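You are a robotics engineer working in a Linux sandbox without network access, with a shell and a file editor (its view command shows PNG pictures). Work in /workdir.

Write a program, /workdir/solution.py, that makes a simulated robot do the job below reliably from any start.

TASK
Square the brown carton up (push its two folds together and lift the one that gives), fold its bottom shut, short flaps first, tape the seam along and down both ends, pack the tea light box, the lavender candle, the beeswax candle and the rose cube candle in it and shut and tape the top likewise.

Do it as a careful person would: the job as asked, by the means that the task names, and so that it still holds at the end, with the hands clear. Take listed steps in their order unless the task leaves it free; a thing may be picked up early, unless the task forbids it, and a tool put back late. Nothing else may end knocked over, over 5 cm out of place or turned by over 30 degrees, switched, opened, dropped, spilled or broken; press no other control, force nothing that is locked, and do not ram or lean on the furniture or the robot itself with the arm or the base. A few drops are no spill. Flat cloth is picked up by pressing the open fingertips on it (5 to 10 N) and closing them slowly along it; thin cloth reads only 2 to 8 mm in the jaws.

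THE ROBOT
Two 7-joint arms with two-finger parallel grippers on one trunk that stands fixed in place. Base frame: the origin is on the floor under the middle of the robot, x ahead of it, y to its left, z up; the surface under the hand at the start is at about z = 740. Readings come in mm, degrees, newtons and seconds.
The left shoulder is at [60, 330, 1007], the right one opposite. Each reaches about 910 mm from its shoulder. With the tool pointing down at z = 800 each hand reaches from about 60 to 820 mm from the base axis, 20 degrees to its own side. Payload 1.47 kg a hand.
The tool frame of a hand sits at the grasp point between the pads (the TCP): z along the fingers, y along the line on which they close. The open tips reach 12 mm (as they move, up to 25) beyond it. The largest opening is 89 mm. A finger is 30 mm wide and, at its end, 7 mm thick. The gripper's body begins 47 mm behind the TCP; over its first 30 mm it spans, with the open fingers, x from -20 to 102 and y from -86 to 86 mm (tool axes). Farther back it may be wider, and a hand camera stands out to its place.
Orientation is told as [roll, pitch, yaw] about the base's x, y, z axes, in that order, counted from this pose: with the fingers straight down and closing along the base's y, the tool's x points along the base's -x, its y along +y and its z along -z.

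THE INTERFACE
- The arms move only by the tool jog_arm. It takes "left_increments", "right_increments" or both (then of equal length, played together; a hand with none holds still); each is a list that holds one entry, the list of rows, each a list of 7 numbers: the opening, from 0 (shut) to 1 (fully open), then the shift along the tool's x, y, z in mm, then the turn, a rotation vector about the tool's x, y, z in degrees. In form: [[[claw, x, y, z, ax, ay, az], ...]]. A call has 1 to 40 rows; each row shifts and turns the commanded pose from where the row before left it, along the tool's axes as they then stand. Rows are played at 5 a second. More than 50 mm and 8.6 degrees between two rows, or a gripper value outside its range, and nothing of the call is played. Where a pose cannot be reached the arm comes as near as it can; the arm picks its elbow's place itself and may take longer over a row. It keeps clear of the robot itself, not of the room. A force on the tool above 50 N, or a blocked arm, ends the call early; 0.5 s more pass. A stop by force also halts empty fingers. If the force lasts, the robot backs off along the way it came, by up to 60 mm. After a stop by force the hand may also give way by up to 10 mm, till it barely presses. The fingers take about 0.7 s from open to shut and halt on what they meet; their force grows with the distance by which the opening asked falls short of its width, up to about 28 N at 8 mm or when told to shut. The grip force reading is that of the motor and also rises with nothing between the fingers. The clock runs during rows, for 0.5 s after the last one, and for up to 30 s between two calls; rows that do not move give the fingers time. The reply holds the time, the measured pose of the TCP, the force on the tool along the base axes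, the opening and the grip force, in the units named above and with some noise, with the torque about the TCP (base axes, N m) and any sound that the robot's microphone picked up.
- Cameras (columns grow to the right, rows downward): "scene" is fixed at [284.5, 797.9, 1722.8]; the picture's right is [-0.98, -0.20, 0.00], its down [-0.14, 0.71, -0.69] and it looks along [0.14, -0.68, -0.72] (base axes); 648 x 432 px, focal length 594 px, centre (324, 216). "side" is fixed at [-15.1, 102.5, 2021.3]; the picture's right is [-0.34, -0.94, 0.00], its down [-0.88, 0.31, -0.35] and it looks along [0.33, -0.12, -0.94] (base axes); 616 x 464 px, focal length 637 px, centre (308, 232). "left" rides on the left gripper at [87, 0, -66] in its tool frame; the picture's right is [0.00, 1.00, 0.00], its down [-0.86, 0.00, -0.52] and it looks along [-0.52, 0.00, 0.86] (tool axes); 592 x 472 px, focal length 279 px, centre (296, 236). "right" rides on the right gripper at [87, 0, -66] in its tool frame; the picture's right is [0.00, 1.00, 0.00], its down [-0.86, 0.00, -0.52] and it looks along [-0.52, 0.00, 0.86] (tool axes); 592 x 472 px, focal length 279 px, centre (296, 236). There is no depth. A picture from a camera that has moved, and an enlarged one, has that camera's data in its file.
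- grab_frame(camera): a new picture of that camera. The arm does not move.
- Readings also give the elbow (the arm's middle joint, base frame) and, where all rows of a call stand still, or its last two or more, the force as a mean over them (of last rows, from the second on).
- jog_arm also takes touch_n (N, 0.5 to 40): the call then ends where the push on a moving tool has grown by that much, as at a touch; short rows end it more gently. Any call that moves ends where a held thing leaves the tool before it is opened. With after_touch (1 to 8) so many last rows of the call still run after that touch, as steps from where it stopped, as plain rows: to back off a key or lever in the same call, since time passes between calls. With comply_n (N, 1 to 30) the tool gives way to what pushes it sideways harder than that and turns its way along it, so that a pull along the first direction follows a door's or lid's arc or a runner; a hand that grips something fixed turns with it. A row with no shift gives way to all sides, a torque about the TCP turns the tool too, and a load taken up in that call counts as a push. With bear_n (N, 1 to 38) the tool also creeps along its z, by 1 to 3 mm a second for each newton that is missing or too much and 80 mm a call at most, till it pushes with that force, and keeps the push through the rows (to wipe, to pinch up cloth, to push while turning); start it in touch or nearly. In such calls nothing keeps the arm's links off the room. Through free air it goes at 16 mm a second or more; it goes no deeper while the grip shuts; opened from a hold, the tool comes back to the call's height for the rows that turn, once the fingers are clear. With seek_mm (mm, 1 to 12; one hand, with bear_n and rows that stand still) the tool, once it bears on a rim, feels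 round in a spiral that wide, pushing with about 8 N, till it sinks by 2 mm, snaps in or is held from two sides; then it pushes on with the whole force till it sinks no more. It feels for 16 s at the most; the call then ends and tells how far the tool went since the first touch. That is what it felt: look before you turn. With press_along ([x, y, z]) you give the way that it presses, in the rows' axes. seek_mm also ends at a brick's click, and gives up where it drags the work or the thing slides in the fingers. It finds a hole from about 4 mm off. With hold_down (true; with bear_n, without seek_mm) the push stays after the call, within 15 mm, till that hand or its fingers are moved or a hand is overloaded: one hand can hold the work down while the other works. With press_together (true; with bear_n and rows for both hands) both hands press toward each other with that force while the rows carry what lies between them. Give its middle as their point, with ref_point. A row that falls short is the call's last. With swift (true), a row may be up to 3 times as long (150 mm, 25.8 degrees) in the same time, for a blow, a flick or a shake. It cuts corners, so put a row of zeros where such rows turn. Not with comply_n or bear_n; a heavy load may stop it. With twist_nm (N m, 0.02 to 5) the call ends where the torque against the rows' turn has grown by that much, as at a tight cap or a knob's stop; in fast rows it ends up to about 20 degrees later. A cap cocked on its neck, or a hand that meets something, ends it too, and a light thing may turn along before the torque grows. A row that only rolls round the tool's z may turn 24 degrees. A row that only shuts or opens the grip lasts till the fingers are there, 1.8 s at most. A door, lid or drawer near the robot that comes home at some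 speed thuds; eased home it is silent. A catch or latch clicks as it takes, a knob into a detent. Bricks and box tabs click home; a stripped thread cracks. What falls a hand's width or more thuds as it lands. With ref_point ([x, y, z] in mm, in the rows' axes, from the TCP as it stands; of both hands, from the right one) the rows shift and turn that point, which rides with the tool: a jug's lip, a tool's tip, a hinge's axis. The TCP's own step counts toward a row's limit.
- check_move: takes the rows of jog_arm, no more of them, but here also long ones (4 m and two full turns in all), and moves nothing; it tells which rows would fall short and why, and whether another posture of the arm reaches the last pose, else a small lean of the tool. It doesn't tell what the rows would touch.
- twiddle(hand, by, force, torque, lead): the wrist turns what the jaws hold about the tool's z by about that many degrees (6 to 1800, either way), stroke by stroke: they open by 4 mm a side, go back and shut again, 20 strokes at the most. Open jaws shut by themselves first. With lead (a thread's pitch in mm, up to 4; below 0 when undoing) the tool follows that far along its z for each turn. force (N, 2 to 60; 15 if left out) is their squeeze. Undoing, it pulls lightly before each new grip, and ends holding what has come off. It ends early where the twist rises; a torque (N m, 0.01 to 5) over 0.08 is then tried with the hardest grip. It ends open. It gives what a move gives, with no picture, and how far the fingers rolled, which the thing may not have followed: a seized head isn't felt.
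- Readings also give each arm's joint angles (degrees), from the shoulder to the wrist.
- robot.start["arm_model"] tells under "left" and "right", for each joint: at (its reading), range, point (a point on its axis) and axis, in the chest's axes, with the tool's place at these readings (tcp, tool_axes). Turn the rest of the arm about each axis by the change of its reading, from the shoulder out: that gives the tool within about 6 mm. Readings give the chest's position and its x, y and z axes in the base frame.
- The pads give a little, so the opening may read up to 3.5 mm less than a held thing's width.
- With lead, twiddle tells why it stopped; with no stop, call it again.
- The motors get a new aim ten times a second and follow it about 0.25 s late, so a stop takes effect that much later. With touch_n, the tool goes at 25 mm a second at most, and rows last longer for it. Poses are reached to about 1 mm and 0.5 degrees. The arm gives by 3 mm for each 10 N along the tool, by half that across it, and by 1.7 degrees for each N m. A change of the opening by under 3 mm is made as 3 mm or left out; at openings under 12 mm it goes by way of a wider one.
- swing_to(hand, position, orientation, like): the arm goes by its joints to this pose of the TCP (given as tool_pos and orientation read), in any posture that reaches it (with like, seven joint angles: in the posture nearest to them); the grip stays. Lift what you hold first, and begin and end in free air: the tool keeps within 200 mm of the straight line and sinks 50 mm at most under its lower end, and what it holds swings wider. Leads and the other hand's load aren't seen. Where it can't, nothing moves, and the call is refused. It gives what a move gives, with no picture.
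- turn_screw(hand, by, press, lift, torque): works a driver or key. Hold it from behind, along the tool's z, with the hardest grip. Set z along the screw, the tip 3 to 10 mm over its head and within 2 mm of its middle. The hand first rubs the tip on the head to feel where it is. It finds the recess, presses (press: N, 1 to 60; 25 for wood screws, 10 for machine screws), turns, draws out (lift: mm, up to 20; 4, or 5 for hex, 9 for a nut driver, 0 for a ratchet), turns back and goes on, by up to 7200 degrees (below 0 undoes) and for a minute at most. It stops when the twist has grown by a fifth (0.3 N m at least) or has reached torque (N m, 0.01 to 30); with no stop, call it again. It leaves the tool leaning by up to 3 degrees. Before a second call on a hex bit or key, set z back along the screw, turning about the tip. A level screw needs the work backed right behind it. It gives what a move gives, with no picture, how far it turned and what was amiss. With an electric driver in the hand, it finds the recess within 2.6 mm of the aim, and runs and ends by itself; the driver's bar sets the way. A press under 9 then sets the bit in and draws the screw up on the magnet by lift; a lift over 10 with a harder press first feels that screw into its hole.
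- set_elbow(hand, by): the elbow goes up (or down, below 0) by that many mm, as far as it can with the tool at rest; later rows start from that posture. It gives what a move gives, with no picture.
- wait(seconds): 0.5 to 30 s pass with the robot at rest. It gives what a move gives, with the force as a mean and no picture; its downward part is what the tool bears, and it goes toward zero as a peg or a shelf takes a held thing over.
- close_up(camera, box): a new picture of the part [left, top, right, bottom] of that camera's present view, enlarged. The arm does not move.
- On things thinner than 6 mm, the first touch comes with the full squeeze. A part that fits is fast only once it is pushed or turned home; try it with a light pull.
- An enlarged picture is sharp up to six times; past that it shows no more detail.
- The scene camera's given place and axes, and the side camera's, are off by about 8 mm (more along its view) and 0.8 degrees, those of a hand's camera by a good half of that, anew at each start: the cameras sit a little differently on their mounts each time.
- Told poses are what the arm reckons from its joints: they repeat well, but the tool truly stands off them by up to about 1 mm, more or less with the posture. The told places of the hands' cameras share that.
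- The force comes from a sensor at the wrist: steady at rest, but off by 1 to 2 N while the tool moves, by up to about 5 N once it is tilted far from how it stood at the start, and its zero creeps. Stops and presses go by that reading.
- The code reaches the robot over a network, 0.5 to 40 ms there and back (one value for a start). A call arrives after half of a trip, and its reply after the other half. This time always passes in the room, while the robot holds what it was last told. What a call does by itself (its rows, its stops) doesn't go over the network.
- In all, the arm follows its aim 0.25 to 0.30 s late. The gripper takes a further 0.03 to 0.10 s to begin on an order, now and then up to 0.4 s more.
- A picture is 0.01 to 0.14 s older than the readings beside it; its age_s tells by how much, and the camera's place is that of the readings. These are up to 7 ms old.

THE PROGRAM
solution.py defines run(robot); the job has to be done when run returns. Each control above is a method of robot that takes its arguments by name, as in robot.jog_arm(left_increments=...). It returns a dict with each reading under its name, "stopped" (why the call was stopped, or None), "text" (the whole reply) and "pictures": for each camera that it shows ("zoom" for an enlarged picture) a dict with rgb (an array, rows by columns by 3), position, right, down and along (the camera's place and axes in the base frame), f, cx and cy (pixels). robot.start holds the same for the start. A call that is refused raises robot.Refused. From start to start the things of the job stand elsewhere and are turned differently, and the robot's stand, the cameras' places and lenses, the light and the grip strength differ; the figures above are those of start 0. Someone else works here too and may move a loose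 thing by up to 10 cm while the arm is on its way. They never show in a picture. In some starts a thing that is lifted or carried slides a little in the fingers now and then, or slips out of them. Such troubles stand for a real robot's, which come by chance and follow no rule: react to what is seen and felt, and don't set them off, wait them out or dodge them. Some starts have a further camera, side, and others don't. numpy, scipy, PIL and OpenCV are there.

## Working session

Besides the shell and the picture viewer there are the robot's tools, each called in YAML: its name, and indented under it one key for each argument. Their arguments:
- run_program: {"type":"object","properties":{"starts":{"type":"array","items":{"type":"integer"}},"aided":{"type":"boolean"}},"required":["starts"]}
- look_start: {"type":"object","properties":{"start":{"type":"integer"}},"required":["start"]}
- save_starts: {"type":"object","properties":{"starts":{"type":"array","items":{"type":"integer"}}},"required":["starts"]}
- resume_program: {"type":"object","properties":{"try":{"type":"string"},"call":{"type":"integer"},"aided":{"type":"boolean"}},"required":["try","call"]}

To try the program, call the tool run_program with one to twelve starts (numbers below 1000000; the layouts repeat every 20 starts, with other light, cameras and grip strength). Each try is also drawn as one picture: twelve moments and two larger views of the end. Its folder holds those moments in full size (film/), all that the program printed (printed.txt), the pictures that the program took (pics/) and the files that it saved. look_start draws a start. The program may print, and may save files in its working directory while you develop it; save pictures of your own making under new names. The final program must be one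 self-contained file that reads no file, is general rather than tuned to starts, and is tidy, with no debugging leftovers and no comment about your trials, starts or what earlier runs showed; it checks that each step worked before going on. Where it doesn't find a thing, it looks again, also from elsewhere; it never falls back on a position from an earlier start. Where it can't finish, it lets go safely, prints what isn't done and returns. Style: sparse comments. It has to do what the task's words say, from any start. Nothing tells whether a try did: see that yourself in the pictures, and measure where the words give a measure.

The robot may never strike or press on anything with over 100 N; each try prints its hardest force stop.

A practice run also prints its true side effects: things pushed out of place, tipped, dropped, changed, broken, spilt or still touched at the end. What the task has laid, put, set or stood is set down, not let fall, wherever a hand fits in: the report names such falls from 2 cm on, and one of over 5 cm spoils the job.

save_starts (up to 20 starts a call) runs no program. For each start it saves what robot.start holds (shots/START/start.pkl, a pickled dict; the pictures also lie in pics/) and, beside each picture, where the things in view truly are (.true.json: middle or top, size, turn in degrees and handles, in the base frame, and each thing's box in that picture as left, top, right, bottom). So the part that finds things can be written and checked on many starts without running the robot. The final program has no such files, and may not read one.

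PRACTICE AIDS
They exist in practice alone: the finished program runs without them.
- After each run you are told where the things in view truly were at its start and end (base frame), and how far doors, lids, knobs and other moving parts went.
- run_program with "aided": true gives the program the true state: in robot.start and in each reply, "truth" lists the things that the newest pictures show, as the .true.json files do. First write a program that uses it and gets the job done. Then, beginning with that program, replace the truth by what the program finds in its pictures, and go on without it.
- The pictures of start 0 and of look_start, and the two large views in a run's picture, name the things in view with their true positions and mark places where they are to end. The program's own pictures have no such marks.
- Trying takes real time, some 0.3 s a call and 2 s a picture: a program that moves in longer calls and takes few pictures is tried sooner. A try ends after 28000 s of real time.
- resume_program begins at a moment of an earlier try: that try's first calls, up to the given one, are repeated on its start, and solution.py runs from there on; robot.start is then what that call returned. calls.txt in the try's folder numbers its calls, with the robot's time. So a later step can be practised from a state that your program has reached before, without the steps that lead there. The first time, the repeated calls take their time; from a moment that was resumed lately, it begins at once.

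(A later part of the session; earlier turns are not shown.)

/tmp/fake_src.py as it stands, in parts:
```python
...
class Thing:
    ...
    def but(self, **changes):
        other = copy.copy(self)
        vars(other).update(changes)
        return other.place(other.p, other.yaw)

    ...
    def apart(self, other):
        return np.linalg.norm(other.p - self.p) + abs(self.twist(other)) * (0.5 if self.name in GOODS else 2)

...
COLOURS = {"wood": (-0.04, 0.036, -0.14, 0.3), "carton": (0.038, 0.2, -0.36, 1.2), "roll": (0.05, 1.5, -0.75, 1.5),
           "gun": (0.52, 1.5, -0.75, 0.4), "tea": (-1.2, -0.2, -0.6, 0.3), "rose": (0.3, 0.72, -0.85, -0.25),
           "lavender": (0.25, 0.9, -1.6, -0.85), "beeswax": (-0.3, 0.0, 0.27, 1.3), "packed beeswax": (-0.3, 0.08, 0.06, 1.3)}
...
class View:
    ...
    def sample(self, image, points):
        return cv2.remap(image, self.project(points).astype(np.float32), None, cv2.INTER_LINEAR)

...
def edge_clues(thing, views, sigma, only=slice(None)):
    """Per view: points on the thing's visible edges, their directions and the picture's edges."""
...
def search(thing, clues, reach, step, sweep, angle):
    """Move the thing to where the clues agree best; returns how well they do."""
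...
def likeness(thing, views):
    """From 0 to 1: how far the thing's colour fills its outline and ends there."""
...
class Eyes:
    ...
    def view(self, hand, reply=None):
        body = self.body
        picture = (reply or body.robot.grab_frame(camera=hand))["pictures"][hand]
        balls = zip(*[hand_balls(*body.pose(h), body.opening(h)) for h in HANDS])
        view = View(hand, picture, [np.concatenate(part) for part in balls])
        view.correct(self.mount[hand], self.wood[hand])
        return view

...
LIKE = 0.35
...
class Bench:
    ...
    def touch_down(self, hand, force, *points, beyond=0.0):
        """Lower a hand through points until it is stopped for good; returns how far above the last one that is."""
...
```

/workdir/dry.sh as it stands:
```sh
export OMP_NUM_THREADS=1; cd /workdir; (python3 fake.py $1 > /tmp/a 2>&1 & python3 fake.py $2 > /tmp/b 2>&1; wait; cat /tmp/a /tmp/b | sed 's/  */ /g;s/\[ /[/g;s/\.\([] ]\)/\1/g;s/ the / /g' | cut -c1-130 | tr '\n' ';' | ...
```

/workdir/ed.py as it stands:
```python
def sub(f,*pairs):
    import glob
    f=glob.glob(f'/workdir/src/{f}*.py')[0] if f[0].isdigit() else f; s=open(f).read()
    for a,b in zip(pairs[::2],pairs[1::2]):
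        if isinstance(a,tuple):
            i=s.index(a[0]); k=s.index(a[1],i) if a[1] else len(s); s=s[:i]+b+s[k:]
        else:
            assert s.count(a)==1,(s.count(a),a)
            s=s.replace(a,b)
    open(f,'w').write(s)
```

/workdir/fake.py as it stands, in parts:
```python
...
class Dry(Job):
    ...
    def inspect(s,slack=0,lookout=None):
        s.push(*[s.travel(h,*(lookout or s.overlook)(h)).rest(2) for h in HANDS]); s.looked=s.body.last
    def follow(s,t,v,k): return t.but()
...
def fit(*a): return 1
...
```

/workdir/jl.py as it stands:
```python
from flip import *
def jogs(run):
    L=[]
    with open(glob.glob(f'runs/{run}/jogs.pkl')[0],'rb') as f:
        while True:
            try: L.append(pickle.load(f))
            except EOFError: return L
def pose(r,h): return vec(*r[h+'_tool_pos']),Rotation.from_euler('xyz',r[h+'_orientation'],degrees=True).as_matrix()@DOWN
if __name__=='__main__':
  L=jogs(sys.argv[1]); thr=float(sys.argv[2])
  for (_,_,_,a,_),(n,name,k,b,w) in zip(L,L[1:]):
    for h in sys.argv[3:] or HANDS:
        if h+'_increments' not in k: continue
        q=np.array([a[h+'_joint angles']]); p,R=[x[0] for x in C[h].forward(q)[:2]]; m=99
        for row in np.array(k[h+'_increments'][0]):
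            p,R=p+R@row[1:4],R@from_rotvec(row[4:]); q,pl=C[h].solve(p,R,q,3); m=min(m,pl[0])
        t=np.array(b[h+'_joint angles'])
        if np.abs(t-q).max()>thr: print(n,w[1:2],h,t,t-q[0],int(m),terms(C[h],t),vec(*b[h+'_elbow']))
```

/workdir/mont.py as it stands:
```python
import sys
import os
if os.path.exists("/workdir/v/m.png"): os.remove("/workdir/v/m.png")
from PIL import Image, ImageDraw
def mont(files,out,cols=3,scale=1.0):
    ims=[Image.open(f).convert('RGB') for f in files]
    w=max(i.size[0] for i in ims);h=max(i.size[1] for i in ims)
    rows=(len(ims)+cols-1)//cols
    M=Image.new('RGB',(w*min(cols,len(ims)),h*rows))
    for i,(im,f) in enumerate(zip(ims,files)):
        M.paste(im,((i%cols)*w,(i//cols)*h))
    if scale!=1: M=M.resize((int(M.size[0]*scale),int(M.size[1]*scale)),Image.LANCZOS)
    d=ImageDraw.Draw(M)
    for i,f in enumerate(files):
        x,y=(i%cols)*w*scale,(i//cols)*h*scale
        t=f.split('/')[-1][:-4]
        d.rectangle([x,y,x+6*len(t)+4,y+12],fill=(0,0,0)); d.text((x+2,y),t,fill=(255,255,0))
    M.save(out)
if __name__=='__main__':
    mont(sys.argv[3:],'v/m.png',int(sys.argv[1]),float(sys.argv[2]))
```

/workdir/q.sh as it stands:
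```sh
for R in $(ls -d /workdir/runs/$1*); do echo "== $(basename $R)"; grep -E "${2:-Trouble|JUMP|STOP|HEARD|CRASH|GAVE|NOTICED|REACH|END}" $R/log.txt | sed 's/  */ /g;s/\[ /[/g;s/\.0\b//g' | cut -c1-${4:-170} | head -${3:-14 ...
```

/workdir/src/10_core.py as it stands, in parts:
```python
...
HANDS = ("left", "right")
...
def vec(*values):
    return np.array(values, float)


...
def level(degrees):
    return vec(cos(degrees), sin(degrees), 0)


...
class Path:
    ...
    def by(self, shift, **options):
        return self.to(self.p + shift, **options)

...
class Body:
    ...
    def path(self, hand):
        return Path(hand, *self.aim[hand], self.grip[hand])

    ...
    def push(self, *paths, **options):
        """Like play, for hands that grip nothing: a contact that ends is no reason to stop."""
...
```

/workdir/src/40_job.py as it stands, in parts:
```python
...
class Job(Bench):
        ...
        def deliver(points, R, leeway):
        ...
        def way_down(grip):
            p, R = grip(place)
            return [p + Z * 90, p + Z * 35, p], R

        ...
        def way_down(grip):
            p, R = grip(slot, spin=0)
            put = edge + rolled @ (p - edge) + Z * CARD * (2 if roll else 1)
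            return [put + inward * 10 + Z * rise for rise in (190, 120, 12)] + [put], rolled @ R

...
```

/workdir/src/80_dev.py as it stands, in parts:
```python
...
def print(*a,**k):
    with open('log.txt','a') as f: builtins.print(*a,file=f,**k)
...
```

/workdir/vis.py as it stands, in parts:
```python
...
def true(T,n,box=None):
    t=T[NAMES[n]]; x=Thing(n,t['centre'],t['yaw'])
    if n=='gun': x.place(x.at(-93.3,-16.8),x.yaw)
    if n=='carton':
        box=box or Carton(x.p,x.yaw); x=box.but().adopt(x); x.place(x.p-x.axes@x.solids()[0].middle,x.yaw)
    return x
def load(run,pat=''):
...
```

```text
truly, at the start (base frame, mm): brown carton middle [420.0, -135.0, 742.0], turned -90.0 degrees; tea light box middle [599.0, -99.0, 758.0], turned 16.0 degrees; brown carton inside top [375.0, -135.0, 808.0], turned -90.0 degrees; lavender candle middle [303.0, 41.0, 760.0], turned 29.0 degrees; beeswax candle middle [561.0, 98.0, 757.0], turned 33.0 degrees; rose cube candle middle [458.0, 12.0, 758.0], turned 17.0 degrees; brown carton back top flap middle [504.0, -265.0, 750.0], turned to 0.0 degrees (shut 90.0, open 0.0); red tape gun middle [454.0, -475.0, 769.0], turned 0.0 degrees; brown carton back wall middle [420.0, -265.0, 750.0], turned to 178.0 degrees (shut 90.0, open 0.0); carton leaflet middle [789.0, -225.0, 873.0], turned -90.0 degrees; brown carton front top flap middle [504.0, -135.0, 742.0], turned to 0.0 degrees (shut 90.0, open 0.0); brown carton back bottom flap middle [336.0, -265.0, 750.0], turned to 0.0 degrees (shut 90.0, open 0.0); brown carton left top flap middle [500.0, -105.0, 748.0], turned to 0.0 degrees (shut 90.0, open 0.0); brown carton left wall middle [420.0, -105.0, 748.0], turned to 2.0 degrees (shut 90.0, open 0.0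); brown wax sponge middle [518.0, -611.0, 747.0], turned 0.0 degrees; brown carton front bottom flap middle [336.0, -135.0, 742.0], turned to 0.0 degrees (shut 90.0, open 0.0)
truly, at the end (base frame, mm): brown carton middle [539.0, -124.0, 792.0], turned -70.0 degrees; tea light box middle [508.0, -213.0, 765.0], turned 19.0 degrees; brown carton inside top [477.0, -147.0, 748.0], turned -70.0 degrees; lavender candle middle [507.0, -142.0, 765.0], turned 48.0 degrees; beeswax candle middle [451.0, -164.0, 763.0], turned 53.0 degrees; rose cube candle middle [451.0, -90.0, 765.0], turned 110.0 degrees; brown carton right top flap middle [498.0, -207.0, 839.0], turned to 90.7 degrees (shut 90.0, open 0.0); brown carton back top flap middle [445.0, -159.0, 843.0], turned to 90.4 degrees (shut 90.0, open 0.0); brown carton right wall middle [510.0, -238.0, 792.0], turned to 89.7 degrees (shut 90.0, open 0.0); brown carton front top flap middle [508.0, -135.0, 843.0], turned to 90.4 degrees (shut 90.0, open 0.0); brown carton back wall middle [414.0, -170.0, 792.0], turned to 90.3 degrees (shut 90.0, open 0.0); red tape gun middle [455.0, -473.0, 769.0], turned -1.0 degrees; brown carton left top flap middle [455.0, -87.0, 839.0], turned to 90.8 degrees (shut 90.0, open 0.0); brown carton back bottom flap middle [445.0, -159.0, 742.0], turned to 90.0 degrees (shut 90.0, open 0.0); brown carton front bottom flap middle [508.0, -135.0, 742.0], turned to 90.0 degrees (shut 90.0, open 0.0); brown carton left wall middle [444.0, -56.0, 792.0], turned to 89.7 degrees (shut 90.0, open 0.0)
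truly, parts that move: brown carton back top flap turns from 90 (shut) to 0 (open) degrees: 0 at the start, -130.8 to 90.4 on the way, 90.4 at the end; brown carton back wall turns from 90 (shut) to 0 (open) degrees: 178 at the start, 46.6 to 178 on the way, 90.3 at the end; brown carton front top flap turns from 90 (shut) to 0 (open) degrees: 0 at the start, -123.1 to 90.4 on the way, 90.4 at the end; brown carton back bottom flap turns from 90 (shut) to 0 (open) degrees: 0 at the start, 0 to 90.5 on the way, 90 at the end; brown carton left top flap turns from 90 (shut) to 0 (open) degrees: 0 at the start, 0 to 146.4 on the way, 90.8 at the end; brown carton left wall turns from 90 (shut) to 0 (open) degrees: 2 at the start, 2 to 133.4 on the way, 89.7 at the end; brown carton front bottom flap turns from 90 (shut) to 0 (open) degrees: 0 at the start, 0 to 90.5 on the way, 90 at the end; light switch rocker turns from -7 (shut) to 7 (open) degrees: 7 at the start, 7 to 7 on the way, 7 at the end

start 62: the program ran to its end; ended at 1042 s after 518 calls; force stops 0; side effects: none; picture: runs/057_start62/film.png
truly, at the start (base frame, mm): brown carton middle [465.0, -122.0, 742.0], turned -75.0 degrees; tea light box middle [551.0, 100.0, 758.0], turned 15.0 degrees; brown carton inside top [422.0, -134.0, 808.0], turned -75.0 degrees; lavender candle middle [387.0, 97.0, 760.0], turned -112.0 degrees; beeswax candle middle [655.0, -40.0, 757.0], turned 179.0 degrees; rose cube candle middle [705.0, 53.0, 758.0], turned -119.0 degrees; brown carton back top flap middle [580.0, -226.0, 750.0], turned to 0.0 degrees (shut 90.0, open 0.0); brown carton back wall middle [499.0, -248.0, 750.0], turned to 178.0 degrees (shut 90.0, open 0.0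); red tape gun middle [532.0, -406.0, 769.0], turned 0.0 degrees; brown carton back bottom flap middle [418.0, -270.0, 750.0], turned to 0.0 degrees (shut 90.0, open 0.0); brown carton front top flap middle [546.0, -100.0, 742.0], turned to 0.0 degrees (shut 90.0, open 0.0); brown carton left top flap middle [535.0, -72.0, 748.0], turned to 0.0 degrees (shut 90.0, open 0.0); brown carton left wall middle [458.0, -93.0, 748.0], turned to 2.0 degrees (shut 90.0, open 0.0); brown carton front bottom flap middle [384.0, -144.0, 742.0], turned to 0.0 degrees (shut 90.0, open 0.0); carton leaflet middle [865.0, -137.0, 873.0], turned -92.0 degrees; brown carton left bottom flap middle [380.0, -114.0, 748.0], turned to 0.0 degrees (shut 90.0, open 0.0)
truly, at the end (base frame, mm): brown carton middle [541.0, -115.0, 792.0], turned -69.0 degrees; tea light box middle [460.0, -70.0, 765.0], turned 21.0 degrees; brown carton inside top [478.0, -139.0, 748.0], turned -69.0 degrees; lavender candle middle [506.0, -125.0, 763.0], turned -95.0 degrees; beeswax candle middle [454.0, -142.0, 761.0], turned -100.0 degrees; rose cube candle middle [502.0, -196.0, 765.0], turned -69.0 degrees; brown carton right top flap middle [501.0, -199.0, 839.0], turned to 91.0 degrees (shut 90.0, open 0.0); brown carton back top flap middle [447.0, -151.0, 843.0], turned to 90.4 degrees (shut 90.0, open 0.0); brown carton right wall middle [513.0, -230.0, 792.0], turned to 89.7 degrees (shut 90.0, open 0.0); brown carton front top flap middle [510.0, -127.0, 843.0], turned to 90.4 degrees (shut 90.0, open 0.0); red tape gun middle [533.0, -407.0, 769.0], turned -1.0 degrees; brown carton back wall middle [416.0, -163.0, 792.0], turned to 90.3 degrees (shut 90.0, open 0.0); brown carton left top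 flap middle [456.0, -80.0, 839.0], turned to 91.1 degrees (shut 90.0, open 0.0); brown carton back bottom flap middle [447.0, -151.0, 742.0], turned to 90.0 degrees (shut 90.0, open 0.0); brown carton front bottom flap middle [510.0, -127.0, 742.0], turned to 90.0 degrees (shut 90.0, open 0.0); brown carton left wall middle [444.0, -49.0, 792.0], turned to 89.7 degrees (shut 90.0, open 0.0)
truly, parts that move: brown carton back top flap turns from 90 (shut) to 0 (open) degrees: 0 at the start, -131.4 to 90.5 on the way, 90.4 at the end; brown carton back wall turns from 90 (shut) to 0 (open) degrees: 178 at the start, 45.8 to 178 on the way, 90.3 at the end; brown carton back bottom flap turns from 90 (shut) to 0 (open) degrees: 0 at the start, 0 to 90.4 on the way, 90 at the end; brown carton front top flap turns from 90 (shut) to 0 (open) degrees: 0 at the start, -121.8 to 90.5 on the way, 90.4 at the end; brown carton left top flap turns from 90 (shut) to 0 (open) degrees: 0 at the start, 0 to 146.6 on the way, 91.1 at the end; brown carton left wall turns from 90 (shut) to 0 (open) degrees: 2 at the start, 2 to 134.2 on the way, 89.7 at the end; brown carton front bottom flap turns from 90 (shut) to 0 (open) degrees: 0 at the start, 0 to 90.4 on the way, 90 at the end; brown carton left bottom flap turns from 90 (shut) to 0 (open) degrees: 0 at the start, 0 to 149.3 on the way, 89.7 at the end

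start 73: the program ran to its end; ended at 915 s after 486 calls; force stops 0; side effects: none; picture: runs/057_start73/film.png
truly, at the start (base frame, mm): brown carton middle [383.0, 10.0, 742.0], turned -74.0 degrees; tea light box middle [468.0, 184.0, 758.0], turned -130.0 degrees; brown carton inside top [340.0, -2.0, 808.0], turned -74.0 degrees; lavender candle middle [334.0, 212.0, 760.0], turned 129.0 degrees; beeswax candle middle [642.0, 255.0, 757.0], turned -75.0 degrees; rose cube candle middle [586.0, 145.0, 758.0], turned 69.0 degrees; brown carton back top flap middle [499.0, -93.0, 750.0], turned to 0.0 degrees (shut 90.0, open 0.0); brown carton back wall middle [418.0, -115.0, 750.0], turned to 178.0 degrees (shut 90.0, open 0.0); brown carton right top flap middle [503.0, -123.0, 744.0], turned to -0.0 degrees (shut 90.0, open 0.0); brown carton right wall middle [426.0, -145.0, 744.0], turned to 2.0 degrees (shut 90.0, open 0.0); brown carton front top flap middle [463.0, 32.0, 742.0], turned to 0.0 degrees (shut 90.0, open 0.0); brown carton left top flap middle [451.0, 60.0, 748.0], turned to 0.0 degrees (shut 90.0, open 0.0); brown carton left wall middle [375.0, 39.0, 748.0], turned to 2.0 degrees (shut 90.0, open 0.0); brown carton back bottom flap middle [337.0, -138.0, 750.0], turned to 0.0 degrees (shut 90.0, open 0.0); brown carton right bottom flap middle [349.0, -166.0, 744.0], turned to -0.0 degrees (shut 90.0, open 0.0); brown carton front bottom flap middle [302.0, -13.0, 742.0], turned to 0.0 degrees (shut 90.0, open 0.0)
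truly, at the end (base frame, mm): brown carton middle [526.0, -73.0, 792.0], turned -70.0 degrees; tea light box middle [445.0, -28.0, 765.0], turned -159.0 degrees; brown carton inside top [463.0, -95.0, 748.0], turned -70.0 degrees; lavender candle middle [489.0, -85.0, 764.0], turned 85.0 degrees; beeswax candle middle [587.0, 210.0, 757.0], turned -76.0 degrees; rose cube candle middle [586.0, 145.0, 758.0], turned 69.0 degrees; brown carton right top flap middle [496.0, -187.0, 872.0], turned to -0.0 degrees (shut 90.0, open 0.0); red tape gun middle [514.0, -340.0, 769.0], turned -10.0 degrees; brown carton right wall middle [495.0, -187.0, 792.0], turned to 89.1 degrees (shut 90.0, open 0.0); brown carton back top flap middle [370.0, -130.0, 849.0], turned to -79.0 degrees (shut 90.0, open 0.0); brown wax sponge middle [518.0, -461.0, 747.0], turned 0.0 degrees; brown carton back wall middle [400.0, -119.0, 792.0], turned to 90.9 degrees (shut 90.0, open 0.0); yellow wax sponge middle [360.0, -461.0, 747.0], turned 0.0 degrees; brown carton front top flap middle [556.0, -62.0, 852.0], turned to -74.1 degrees (shut 90.0, open 0.0); brown carton left top flap middle [430.0, -5.0, 872.0], turned to 0.0 degrees (shut 90.0, open 0.0); brown carton back bottom flap middle [432.0, -108.0, 742.0], turned to 90.3 degrees (shut 90.0, open 0.0)
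truly, parts that move: brown carton back top flap turns from 90 (shut) to 0 (open) degrees: 0 at the start, -132.4 to 3 on the way, -79 at the end; brown carton back wall turns from 90 (shut) to 0 (open) degrees: 178 at the start, 46.3 to 178 on the way, 90.9 at the end; brown carton right top flap turns from 90 (shut) to 0 (open) degrees: -0 at the start, -0 to -0 on the way, -0 at the end; brown carton right wall turns from 90 (shut) to 0 (open) degrees: 2 at the start, 2 to 133.7 on the way, 89.1 at the end; brown carton front top flap turns from 90 (shut) to 0 (open) degrees: 0 at the start, -124.8 to 1.8 on the way, -74.1 at the end; brown carton left top flap turns from 90 (shut) to 0 (open) degrees: 0 at the start, 0 to 0 on the way, 0 at the end; brown carton left wall turns from 90 (shut) to 0 (open) degrees: 2 at the start, 2 to 133.7 on the way, 89.1 at the end; brown carton back bottom flap turns from 90 (shut) to 0 (open) degrees: 0 at the start, 0 to 90.4 on the way, 90.3 at the end
GAVE UP pack the beeswax

start 71: the program ran to its end; ended at 1233 s after 633 calls; force stops 0; side effects: none; picture: runs/057_start71/film.png
truly, at the start (base frame, mm): brown carton middle [498.0, -168.0, 742.0], turned -88.0 degrees; tea light box middle [550.0, 0.0, 758.0], turned 176.0 degrees; brown carton inside top [454.0, -169.0, 808.0], turned -88.0 degrees; lavender candle middle [381.0, 56.0, 760.0], turned 5.0 degrees; beeswax candle middle [626.0, 99.0, 757.0], turned 131.0 degrees; rose cube candle middle [492.0, 81.0, 758.0], turned -103.0 degrees; brown carton back bottom flap middle [418.0, -300.0, 750.0], turned to 0.0 degrees (shut 90.0, open 0.0); brown carton front bottom flap middle [415.0, -170.0, 742.0], turned to 0.0 degrees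 (shut 90.0, open 0.0); brown carton back wall middle [502.0, -298.0, 750.0], turned to 178.0 degrees (shut 90.0, open 0.0); brown carton left bottom flap middle [418.0, -140.0, 748.0], turned to 0.0 degrees (shut 90.0, open 0.0); brown carton left wall middle [498.0, -138.0, 748.0], turned to 2.0 degrees (shut 90.0, open 0.0); brown carton back top flap middle [586.0, -295.0, 750.0], turned to 0.0 degrees (shut 90.0, open 0.0); brown carton front top flap middle [582.0, -165.0, 742.0], turned to 0.0 degrees (shut 90.0, open 0.0); brown carton left top flap middle [577.0, -135.0, 748.0], turned to 0.0 degrees (shut 90.0, open 0.0); red tape gun middle [525.0, -478.0, 769.0], turned -7.0 degrees
truly, at the end (base frame, mm): brown carton middle [548.0, -123.0, 792.0], turned -70.0 degrees; tea light box middle [470.0, -79.0, 765.0], turned -159.0 degrees; brown carton inside top [486.0, -146.0, 748.0], turned -70.0 degrees; lavender candle middle [513.0, -136.0, 763.0], turned 26.0 degrees; beeswax candle middle [455.0, -152.0, 761.0], turned 151.0 degrees; rose cube candle middle [503.0, -207.0, 765.0], turned -69.0 degrees; brown carton right top flap middle [508.0, -207.0, 839.0], turned to 90.5 degrees (shut 90.0, open 0.0); brown carton back top flap middle [455.0, -159.0, 843.0], turned to 90.4 degrees (shut 90.0, open 0.0); brown carton right wall middle [519.0, -238.0, 792.0], turned to 89.3 degrees (shut 90.0, open 0.0); brown carton front top flap middle [517.0, -135.0, 843.0], turned to 90.4 degrees (shut 90.0, open 0.0); brown carton back wall middle [423.0, -171.0, 792.0], turned to 90.7 degrees (shut 90.0, open 0.0); red tape gun middle [524.0, -478.0, 769.0], turned -10.0 degrees; brown carton left top flap middle [464.0, -87.0, 839.0], turned to 90.6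 degrees (shut 90.0, open 0.0); brown carton back bottom flap middle [455.0, -159.0, 742.0], turned to 90.0 degrees (shut 90.0, open 0.0); brown carton front bottom flap middle [517.0, -135.0, 742.0], turned to 90.0 degrees (shut 90.0, open 0.0); brown carton left wall middle [452.0, -56.0, 792.0], turned to 89.3 degrees (shut 90.0, open 0.0)
truly, parts that move: brown carton back bottom flap turns from 90 (shut) to 0 (open) degrees: 0 at the start, 0 to 90.4 on the way, 90 at the end; brown carton front bottom flap turns from 90 (shut) to 0 (open) degrees: 0 at the start, 0 to 90.5 on the way, 90 at the end; brown carton back wall turns from 90 (shut) to 0 (open) degrees: 178 at the start, 48 to 178 on the way, 90.7 at the end; brown carton left bottom flap turns from 90 (shut) to 0 (open) degrees: 0 at the start, 0 to 150.4 on the way, 89.7 at the end; brown carton left wall turns from 90 (shut) to 0 (open) degrees: 2 at the start, 2 to 132 on the way, 89.3 at the end; brown carton back top flap turns from 90 (shut) to 0 (open) degrees: 0 at the start, -132.5 to 90.4 on the way, 90.4 at the end; brown carton front top flap turns from 90 (shut) to 0 (open) degrees: 0 at the start, -124.1 to 90.4 on the way, 90.4 at the end; brown carton left top flap turns from 90 (shut) to 0 (open) degrees: 0 at the start, 0 to 146.6 on the way, 90.6 at the end
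```

```bash
cd /workdir; sh q.sh 057 "Trouble|JUMP|HEARD|CRASH|GAVE|NOTICED|REACH|SHORT" 9 120; echo; grep -A70 "#### 9" runs/057_start73/log.txt | grep -vE "found (carton|gun|rose)" | sed 's/  */ /g;s/\[ /[/g' | cut -c1-120 | head -22; echo; grep -A80 "#### 10" runs/057_start76/log.txt | grep -E "touch|down|packed|limber" | cut -c1-70 | head -18
```

```text
== 057_start57
== 057_start62
== 057_start63
Trouble: the lavender has slipped out of the fingers
 860 !!JUMP lavender 14 [497, -123, 778]->[496, -123, 764] yaw -107->-107 fresh=True call 446 dist [18, 402, 73, 402] ['
Trouble: the carton is not where it was
== 057_start67
Trouble: out of the arms' reach
 683 !!JUMP tea 14 [473, -69, 773]->[469, -58, 765] yaw 20->20 fresh=True call 341 dist [570, 22, 570, 75] ['pack', 'con
Trouble: out of the arms' reach
== 057_start68
== 057_start70
1020 REACH right hand out of reach, approached as far as the arm can: row 7 (row 7: the arm would meet the other arm; sh
1021 SHORT [('right', ([372. , 98.6, 977.1]), ([2.2, -5.7, 17.5]), ([-0.2, -0.1, -0.3]), ([74.4, 14. , 2.5, 111.3, -65. 
Trouble: fell short
== 057_start71
Trouble: the tea has slipped out of the fingers
== 057_start73
 730 !!JUMP beeswax 60 [642, 255, 757]->[595, 217, 758] yaw -75->-75 fresh=True call 368 dist [112, 740, 62, 740] ['atte
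Trouble: the beeswax is not between the fingers
Trouble: out of the arms' reach
Trouble: the beeswax is not where it was
Trouble: the beeswax is not where it was
Trouble: the beeswax is not where it was
Trouble: the beeswax is not where it was
 914 GAVE UP pack the beeswax
== 057_start74
== 057_start75
== 057_start76
Trouble: out of the arms' reach
Trouble: the rose does not go down into its place
Trouble: the rose does not go down into its place
1048 !!JUMP rose 29 [528, -176, 793]->[529, -182, 765] yaw 110->113 fresh=True call 555 dist [26, 393, 78, 393] ['pack',
== 057_start78

 718 #### 9 pack the beeswax (call 361, real 744)
 729 see beeswax 0.64 1 err [-1.3 0.8] 0.0
 730 !!JUMP beeswax 60 [642.0, 255.0, 757.0]->[595.0, 217.0, 758.0] yaw -75.0->-75.0 fresh=True call 368 dist [112, 740,
Trouble: the beeswax is not between the fingers
 759 found beeswax [71.8] err [-0.1 0.9] 0.0
Trouble: out of the arms' reach
 791 found beeswax [72.2] err [-0.1 0.9] 0.0
 805 see beeswax 0.34 2 err [-0.9 -0.6] 0.0
Trouble: the beeswax is not where it was
 825 found beeswax [72.8] err [-0.1 1.3] 0.0
 838 see beeswax 0.34 2 err [-0.5 -0.2] 0.0
Trouble: the beeswax is not where it was
 858 found beeswax [72.8] err [-0.1 1.3] 0.0
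 873 see beeswax 0.34 2 err [-0.8 -0.6] 0.0
Trouble: the beeswax is not where it was
 893 found beeswax [72.6] err [-0.1 1.3] 0.0
 907 see beeswax 0.33 2 err [-0.5 -0.6] 0.0
Trouble: the beeswax is not where it was
 914 GAVE UP pack the beeswax
 915 END C[526, -73, 792] y-70 t90 Bt=-79 Ft=-74 Lt=0 Rt=-0 real 903 cpu 58

 865 touch True 24.0 [ 0.  -0.2  0.9]
 867 touch True 24.0 [-0.2 -0.1  0.7]
 870 touch True 23.9 [-0.1  0.2 -0.2]
 872 touch True 23.7 [-0.3  0.2 -0.2]
 872 down rose 23.7 43.9
 883 down rose 0.6 43.9
Trouble: the rose does not go down into its place
 949 touch True 24.1 [0.1 0.4 0.5]
 951 touch True 24.1 [0.  0.  0.4]
 954 touch True 24.0 [-0.3 -0.1  0. ]
 956 touch True 23.6 [ 0.1 -0.2 -0.3]
 956 down rose 23.6 43.9
 966 touch True 5.4 [ 0.1 -0.1  0.9]
 969 touch True 5.6 [-0.3  0.   0.8]
 969 down rose 5.6 43.9
Trouble: the rose does not go down into its place
1037 touch True 24.0 [-0.3  0.1  0.4]
1039 touch True 24.0 [-0.3 -0.1  0.8]
```

```bash
cd /workdir; f(){ sed 's/  */ /g;s/\[ /[/g;s/\.0\b//g' | cut -c1-$1; }; grep -B6 -A1 "carton is not" runs/057_start63/log.txt | f 110; grep -E "packed|down (tea|lav|bee|rose)" runs/057_start63/log.txt | tail -8 | f 70; grep packed runs/057_start76/log.txt | f 70; grep -B3 -A3 "REACH" runs/057_start70/log.txt | f 260; python3 mont.py 3 0.6 $(ls runs/057_start73/*pack_grasp* | tail -1) $(ls runs/057_start76/*pack_convey* | tail -1) $(ls runs/057_start76/*pack_pack* | sed -n 3p)
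```

```text
 874 see beeswax 0.71 3 err [-2.3 0.5] 0
 898 down beeswax -0.6 49.2
 903 packed beeswax [6.2 -31.5 0. ] err [-2.7 -1.1] 0
 905 #### 10 pack the rose (call 471, real 907)
 917 see rose 0.88 1 err [0.1 -0.2] -0.2
 940 down rose -0.1 44
Trouble: the carton is not where it was
 968 found carton [59.1] err [-0.7 0.6] -0.2
 768 packed tea [70.9 8.1 0. ] err [-0.5 -1.9] -0.2
 856 down lavender 15 57.2
 862 packed lavender [2. 29.5 0. ] err [-1. -0.3] 0
 898 down beeswax -0.6 49.2
 903 packed beeswax [6.2 -31.5 0. ] err [-2.7 -1.1] 0
 940 down rose -0.1 44
1017 down rose 4 44
1022 packed rose [-62.2 -4.5 0. ] err [-1.5 0.8] -1.8
 687 packed tea [-62.7 5.6 0. ] err [-1.5 0.9] 0.5
 728 packed lavender [3.9 27.2 0. ] err [-2.5 1.8] 0 tilt 4
 831 packed beeswax [0.9 -32.6 0. ] err [-2.6 1.2] 0
1050 packed rose [58.7 -7.3 0. ] err [-2.2 -1.5] 1.8
1010 gun grip [41. 0.2 43.2] 46.1 0.22 1.00 100
1010 true grip resid [0.8 -0.1 0. ] [array([-0. , -0.7, 2. ])]
1018 lay [90. 7.9 52. ] [84.8 12.8 54. ] F -6.9
1020 REACH right hand out of reach, approached as far as the arm can: row 7 (row 7: the arm would meet the other arm; short by 3 mm and 0 degrees)
1021 SHORT [('right', ([372. , 98.6, 977.1]), ([2.2, -5.7, 17.5]), ([-0.2, -0.1, -0.3]), ([74.4, 14. , 2.5, 111.3, -65. , 80.4, -117. ]), ([-1.4, 2.5, 2.2]))] 12/12
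1052 gun grip [40.7 0.1 43.8] 46.3 0.15 1.00 107
1052 true grip resid [0.8 1.8 -0.4] [array([0.4, 0.6, 2. ])]
```

View /workdir/v/m.png

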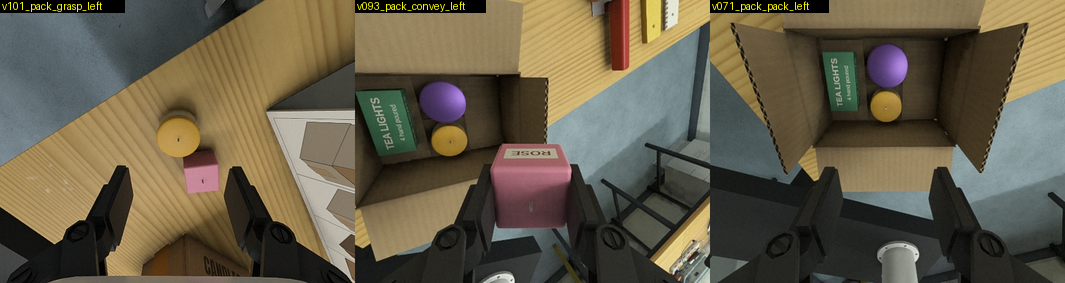

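```bash
cd /workdir; export OMP_NUM_THREADS=1; cat > t.py <<'E'
from jl import *
for n,name,k,r,w in jogs('057_start63'):
    if 840<r['time']<859 and name=='jog_arm':
        h='left'; T={t['name']:t for t in r.get('truth',[])}
        print(n,vec(*r[h+'_tool_pos']),r[h+'_wrist_force'],r[h+'_wrist_torque'],bool(r['stopped']),[(T[x]['centre'],T[x]['tilt']) for x in ('lavender candle',) if x in T],[T[x]['now'] for x in T if 'top flap' in x])
E
python3 t.py | sed 's/\.0\b//g'; cat > t2.py <<'E'
from vis import *
for run in sorted(os.listdir('runs')):
    if not run.startswith(('056','057')): continue
    out=[]
    for v in load(run,'pack_convey'):
        b=v.box; clues=edge_clues(b,[v],2.5); near,far=b.but(),b.but()
        a=search(near,clues,8,4,3,3); c=search(far,clues,100,4,3,3)
        if c>a: out.append(f'{v.name[:4]} {a:.0f} {c/a:.2f} {far.apart(b):.0f}')
    if out: print(run,out)
for v in load('057_start73','pack_grasp')[2:4]:
    t=true(v.T,'beeswax'); P=t.p+np.array([level(a)*r+Z*31 for a in range(0,360,30) for r in (8,18)]); Q=t.p+np.array([level(a)*45 for a in range(0,360,30)])
    for A in (P,Q): x=v.sample(v.tone,A[None])[0]; print(v.name,(np.percentile(x[:,:2]-v.wood,[10,50,90],axis=0).T*100).round().tolist())
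E
python3 t2.py
```

```text
434 [ 491. -126.  901.] [0.1, -0.5, -0.9] [0.06, 0.02, 0.02] False [([496, -124, 884], 0)] [-73.5, 0.2, 0.1, -79.4]
436 [ 490. -126.  797.] [-0.2, -0.7, -0.4] [0.1, -0.01, 0.05] True [([495, -124, 779], 0)] [-73.5, 0.2, 0.1]
438 [ 491. -126.  797.] [0.3, -1, -0.7] [0.11, 0.04, 0.05] True [([496, -124, 779], 0)] [-73.5, 0.2, 0.1]
441 [ 491. -126.  797.] [-0.1, 0, 1.7] [0.04, -0.02, 0.07] True [([496, -124, 779], 1)] [-73.5, 0.2, 0.1]
443 [ 491. -125.  796.] [0.1, -0.6, -1.1] [0.07, -0.01, 0.04] True [([496, -124, 778], 1)] [-73.5, 0.1, 0.2]
445 [ 491. -124.  796.] [0, -0.8, -1] [0.1, 0, 0.05] False [([497, -123, 778], 1)] [-73.5, 0.1, 0.2]
057_start63 ['v076 73 1.02 58']
v057_pack_grasp_left [[-10.0, -5.0, -2.0], [19.0, 32.0, 48.0]]
v057_pack_grasp_left [[-12.0, 0.0, 2.0], [-51.0, -8.0, 1.0]]
v074_pack_grasp_left [[-6.0, -2.0, -1.0], [11.0, 16.0, 33.0]]
v074_pack_grasp_left [[-1.0, 1.0, 4.0], [-12.0, -6.0, 1.0]]
```

```bash
cd /workdir; export OMP_NUM_THREADS=1; cat > t.py <<'E'
from ed import sub
sub('25',('''    found = thing.but()
    search(found, edge_clues(thing, [view], 2.5)''','def fit('),'''    clues = edge_clues(thing, [view], 2.5)
    near, far = (search(thing.but(), clues, reach, 4, 3, 3) for reach in (8, 100))
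    return far > 1.2 * near


''','"packed beeswax"','"pale beeswax"',
'''def plan_view(''','''def sighting(thing, views):
    """The thing as these pictures show it near where it was, and its likeness. Wax looks pale against the light."""
    tries = [thing.but(colour=colour) for colour in COLOURS if colour.endswith(thing.name)]
    return max(((found, fit(found, views, 24, 12)) for found in tries), key=lambda pair: pair[1])


def plan_view(''')
sub('30','''        """The thing as these pictures show it, near where it was."""
        found = thing.but()
        score = fit(found, views, 24, 12)
''','''        found, score = sighting(thing, views)
''')
sub('40','"lavender": (0, 30, 0, 20), "beeswax": (-3, -31, 0, 4), "rose": (70, -4, -26, 10)','"lavender": (5, 31, 0, 20), "beeswax": (1, -32, 0, 4), "rose": (70, -5, -26, 10)',
'-3, 8)','-2, 4)',
'def convey(self, good, tilts, way_down, leeway, play):','def convey(self, good, tilts, way_down, nudge, play):',
'''                height = self.touch_down(hand, 6, *points[2:], beyond=6)
''','''                self.push(body.path(hand).by(Z * 2 + nudge, speed=15))
                height = self.touch_down(hand, 6, *[point + nudge for point in points[2:]], beyond=6)
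''','deliver(*way_down(grip), leeway)','deliver(*way_down(grip), 18 if self.mishaps < 3 else 38)',
'self.convey(good, (0, 30), way_down, 25, 0)','self.convey(good, (0, 30), way_down, 0, 0)',
'self.convey(good, [tilt], way_down, 19 if self.mishaps < 2 else 40, 5 + self.mishaps)','self.convey(good, [tilt], way_down, 4 * self.ends * box.u, 5 + self.mishaps)',
', colour="packed " * (name == "beeswax") + name)',')','inward * 10','inward * 5',
'''            if fit(slot, [self.eyes.view(hand)], 24, 12) < LIKE:
                self.follow(slot, self.inspect(), 60)
''','''            found, score = sighting(slot, [self.eyes.view(hand)])
            slot = found if score > LIKE else self.follow(slot, self.inspect(), 60)
''')
E
python3 t.py; cat > t2.py <<'E'
from vis import *
for run in sorted(os.listdir('runs')):
    if not run.startswith(('056','057')): continue
    out=[]
    for v in load(run,'_grasp'):
        if 'beeswax candle' not in v.T: continue
        t=true(v.T,'beeswax'); p=v.d['poses'][HANDS.index(v.hand)][0]
        if np.linalg.norm((p-t.p)[:2])>20: continue
        f,s=sighting(t.but(p=t.p+(3,-3,0)),[v]); e=[sighting(t.but(p=t.p+level(a)*80),[v]) for a in range(0,360,60)]
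        out.append(f'{s:.2f}/{f.apart(t):.0f}/{max(x[1] for x in e):.2f}')
    print(run[-2:],*out,end='; ')
E
python3 t2.py; sh dry.sh "13" "16" | sed 's/ [a-z]* \[[-0-9 ]*\] -> \[[-0-9 ]*\] [0-9]* [0-9]*;//g;s/ station[^;]*;//'
```

```text
40 0.77/1/0.42; 41 0.78/1/0.38 0.79/1/0.40; 43 0.81/2/0.45; 45 0.79/1/0.37 0.90/3/0.46; 46 0.79/2/0.40; 47 0.84/1/0.34 0.81/2/0.35; 49 0.83/1/0.41; 52 0.84/1/0.42; 54 0.77/2/0.50; 57; 59 0.82/2/0.26 0.81/2/0.43; 71 0.79/1/0.46 0.79/2/0.45; 57 0.84/0/0.34; 62 0.88/2/0.49; 63 0.76/2/0.43; 67 0.81/1/0.42 0.78/2/0.41; 68 0.78/1/0.40; 70 0.74/0/0.33 0.77/0/0.31; 71 0.80/1/0.42; 73 0.77/1/0.41 0.84/1/0.38 0.84/1/0.37 0.85/1/0.34 0.83/1/0.33; 74 0.76/2/0.48; 75 0.74/2/0.39 0.78/1/0.48; 76 0.85/0/0.43 0.87/2/0.56; 78 0.81/1/0.43 0.86/2/0.49; 
== 13; 55 begin: {'left': 12, 'right': 18, 'leaf': 222, 'arms': 121, 'thing': 221}; square carton up limber left [12] 0 0 ; 141 square carton up: {'right': 22, 'leaf': 205, 'thing': 14, 'arms': 154, 'left': 5}; 221 turn its bottom up: {'leaf': 118, 'thing': 24, 'arms': 197, 'left': 20, 'right': 19}; 267 fold bottom's short flaps: {'leaf': 236, 'thing': 124, 'arms': 73, 'left': 26, 'right': 33}; 306 fold bottom's long flaps: {'leaf': 191, 'thing': 148, 'arms': 37, 'left': 20, 'right': 30}; 453 tape bottom: {'leaf': 207, 'thing': 172, 'arms': 36, 'left': 15, 'right': 17} (['tape', 'lift_off', 'roll', 'push', 'push'], ; 531 turn it upright: {'leaf': 89, 'thing': 20, 'arms': 198, 'left': 20, 'right': 19}; 571 open its top wide: {'leaf': 135, 'thing': 82, 'arms': 52, 'left': 19, 'right': 16}; 609 pack tea: {'leaf': 187, 'thing': 56, 'arms': 37, 'left': 19, 'right': 43}; worst -13 11 49 [329 211 808] [3 1 -9] [-28 -75 85 169 86 56 -9] ('near', -13); worst -24 12 49 [330 214 838] [3 -1 -9] [-15 -49 57 173 69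 36 -41] ('near', -24); worst 5 11 51 [330 209 808] [3 2 -9] [-33 -88 88 162 79 70 25] ('near', 5); worst -15 15 55 [331 216 838] [2 -3 -9] [-32 -54 59 170 77 56 -86] ('near', -15); 647 pack lavender: {'leaf': 188, 'thing': 122, 'arms': 77, 'left': 19, 'right': 43}; 685 pack beeswax: {'leaf': 38, 'thing': 48, 'arms': 152, 'left': 22, 'right': 43}; 724 pack rose: {'leaf': 77, 'thing': 111, 'arms': 149, 'left': 20, 'right': 43}; 769 fold top's short flaps: {'leaf': 207, 'thing': 61, 'arms': 73, 'left': 28, 'right': 27}; 820 fold top's long flaps: {'leaf': 107, 'thing': 65, 'arms': 37, 'left': 25, 'right': 12}; 971 tape top: {'leaf': 178, 'thing': 198, 'arms': 41, 'left': 9, 'right': 8} (['tape', 'run_seam', 'hold_aside', 'push', 'push'],; 1006 put tape gun back: {'leaf': 221, 'thing': 156, 'arms': 230, 'left': 29, 'right': 16} (['finish', 'shift_gun', 'take_gun', 'p; done 1006s cpu 19;
== 16; 21 begin: {'left': 12, 'right': 28, 'leaf': 2363, 'arms': 121}; 138 square carton up: {'leaf': 2191, 'thing': 11, 'arms': 75, 'left': 20, 'right': 25}; 232 turn its bottom up: {'leaf': 2210, 'thing': 49, 'arms': 197, 'left': 20, 'right': 18}; 279 fold bottom's short flaps: {'leaf': 2352, 'thing': 143, 'arms': 73, 'left': 29, 'right': 34}; 318 fold bottom's long flaps: {'leaf': 2300, 'thing': 155, 'arms': 37, 'left': 22, 'right': 31}; 458 tape bottom: {'leaf': 2097, 'thing': 163, 'arms': 30, 'left': 16, 'right': 19} (['tape', 'lift_off', 'roll', 'push', 'push'],; 539 turn it upright: {'leaf': 2212, 'thing': 11, 'arms': 198, 'left': 20, 'right': 17}; 579 open its top wide: {'leaf': 2257, 'thing': 84, 'arms': 52, 'left': 21, 'right': 27}; 619 pack tea: {'leaf': 2317, 'thing': 97, 'arms': 204, 'left': 34, 'right': 20}; 656 pack lavender: {'leaf': 2311, 'thing': 145, 'arms': 150, 'left': 20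, 'right': 31}; worst -50 11 52 [714 -6 870] [1 -0 -10] [27 78 9 25 -10 88 21] ('sing', -16); worst -50 11 52 [714 -6 870] [1 0 -10] [26 68 8 27 -11 84 53] ('sing', -15); worst -50 12 53 [714 -5 883] [1 -0 -10] [28 82 9 25 -9 94 -10] ('sing', -16); worst -50 11 51 [714 -7 870] [0 1 -10] [27 61 6 50 -10 81 83] ('sing', 9); worst -50 12 58 [715 -5 901] [0 -1 -10] [25 72 13 25 -11 90 -39] ('sing', -16); worst -50 10 54 [693 24 901] [0 1 -10] [26 64 5 30 -8 88 104] ('sing', -12); worst -50 13 62 [715 -5 883] [-0 -1 -10] [22 66 15 50 -11 86 -68] ('sing', 10); worst -90 29 62 [623 -46 971] [0 0 -10] [31 118 -67 25 -95 176 -34] ('wrist', -88); worst -50 16 70 [701 15 879] [-0 -1 -10] [24 78 15 25 -11 96 -93] ('sing', -16); worst -90 26 69 [716 -7 889] [-1 0 -10] [40 118 -29 25 -65 178 68] ('wrist', -115); worst -50 14 48 [714 -6 840] [1 -0 -10] [24 66 8 37 -10 75 37] ('sing', -4); worst -6 12 47 [714 -6 870] [1 0 -10] [23 64 10 35 -9 77 6] ('sing', -6); worst -50 11 47 [714 -5 883] [1 -0 -10] [28 82 4 25 -8 97 64] ('sing', -16); worst -50 19 47 [699 -13 907] [0 1 -10] [21 56 12 43 -9 77 -22] ('sing', 3); worst -50 9 52 [690 -38 945] [0 -1 -10] [24 58 6 33 -8 90 88] ('sing', -8); worst -50 12 50 [715 -7 891] [0 1 -10] [21 65 14 30 -10 83 -55] ('sing', -11); worst -50 12 58 [696 -30 945] [-0 -1 -10] [25 52 3 45 -6 90 117] ('sing', 5); worst -50 14 58 [699 -28 945] [-0 1 -10] [17 49 17 49 -10 84 -77] ('sing', 8); worst -50 15 66 [687 -43 945] [-0 -0 -10] [25 69 1 25 -3 103 137] ('sing', -16); worst -50 17 65 [690 -41 945] [-0 0 -10] [23 72 14 25 -10 103 -103] ('sing', -16); worst -50 21 77 [695 23 884] [-1 0 -10] [25 63 -1 50 3 89 175] ('J7hi', 0); worst -50 20 80 [675 -60 944] [-1 0 -10] [24 51 -2 45 3 87 175] ('J7hi', 0); worst -50 20 78 [704 10 877] [-1 -0 -10] [27 81 13 25 -12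 103 -124] ('sing', -16); worst -50 20 74 [693 -36 885] [-1 -0 -10] [25 66 -0 28 0 90 167] ('sing', -14); worst -50 11 44 [715 -6 870] [0 0 -10] [24 61 10 50 -10 83 23] ('sing', 9); worst -50 11 45 [715 -6 870] [0 0 -10] [25 61 8 50 -8 83 52] ('sing', 9); worst -50 12 45 [715 -6 882] [0 0 -10] [24 62 11 50 -11 86 -7] ('sing', 10); 726 pack beeswax: {'leaf': 2137, 'thing': 36, 'arms': 167, 'left': 19, 'right': 44}; 764 pack rose: {'leaf': 2173, 'thing': 255, 'arms': 158, 'left': 22, 'right': 44}; 809 fold top's short flaps: {'leaf': 2331, 'thing': 205, 'arms': 73, 'left': 26, 'right': 33}; 856 fold top's long flaps: {'leaf': 2226, 'thing': 249, 'arms': 37, 'left': 27, 'right': 26}; 1000 tape top: {'leaf': 2097, 'thing': 270, 'arms': 41, 'left': 10, 'right': 5} (['tape', 'run_seam', 'hold_aside', 'push', 'push; 1005 put tape gun back: {'leaf': 2331, 'thing': 240, 'arms': 276, 'left': 29, 'right': 42} (['finish', 'park', 'push', 'push'], {; done 1005s cpu 22;
```

```bash
cd /workdir && ls && wc -l src/* && cat build.py && grep -n "sighting" -r src
```

```text
armgap.py
build.py
col.py
dims.py
dry.sh
ed.py
fake.py
fitk.py
flip.py
ikfit.py
jl.py
kin.py
lay
lay.py
mont.py
old
p.sh
pics
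q.sh
reach.py
rect.py
runs
scan1.py
scan2.py
scan3.py
scan4.py
scan5.py
scan6.py
scan7.py
scan8.py
shots
slot.py
solution.py
src
src_v1
src_v2
start0
sweep.py
t.py
t2.py
t_ik.py
tmap.py
tools.py
tv.py
v
vis.py
  363 src/10_core.py
  168 src/20_things.py
  359 src/25_eyes.py
  320 src/30_bench.py
  657 src/40_job.py
   95 src/80_dev.py
 1962 total
"""build.py final | dev LAST [statefile]"""
import sys,glob,pickle,zlib,base64,re
s=''.join(open(f).read() for f in sorted(glob.glob('src/[1-7]*.py')))
if sys.argv[1]=='final':
    s=re.sub(r'(?m)^ *note\(.*\n','',s).replace('def view(self, hand, reply=None)','def view(self, hand)').replace('(reply or body.robot.grab_frame(camera=hand))','body.robot.grab_frame(camera=hand)')
else:
    m=pickle.load(open('shots/0/start.pkl','rb'))['arm_model']
    st=base64.b64encode(zlib.compress(open(sys.argv[3],'rb').read())) if len(sys.argv)>3 else None
    s+=open('src/80_dev.py').read()+f'\nMODEL={m!r}\nLAST={int(sys.argv[2])}\nSTATE={st!r}\n'
open('solution.py','w').write(s)
compile(s,'solution.py','exec')
src/40_job.py:633:            found, score = sighting(slot, [self.eyes.view(hand)])
src/25_eyes.py:188:def sighting(thing, views):
src/30_bench.py:232:        found, score = sighting(thing, views)
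```

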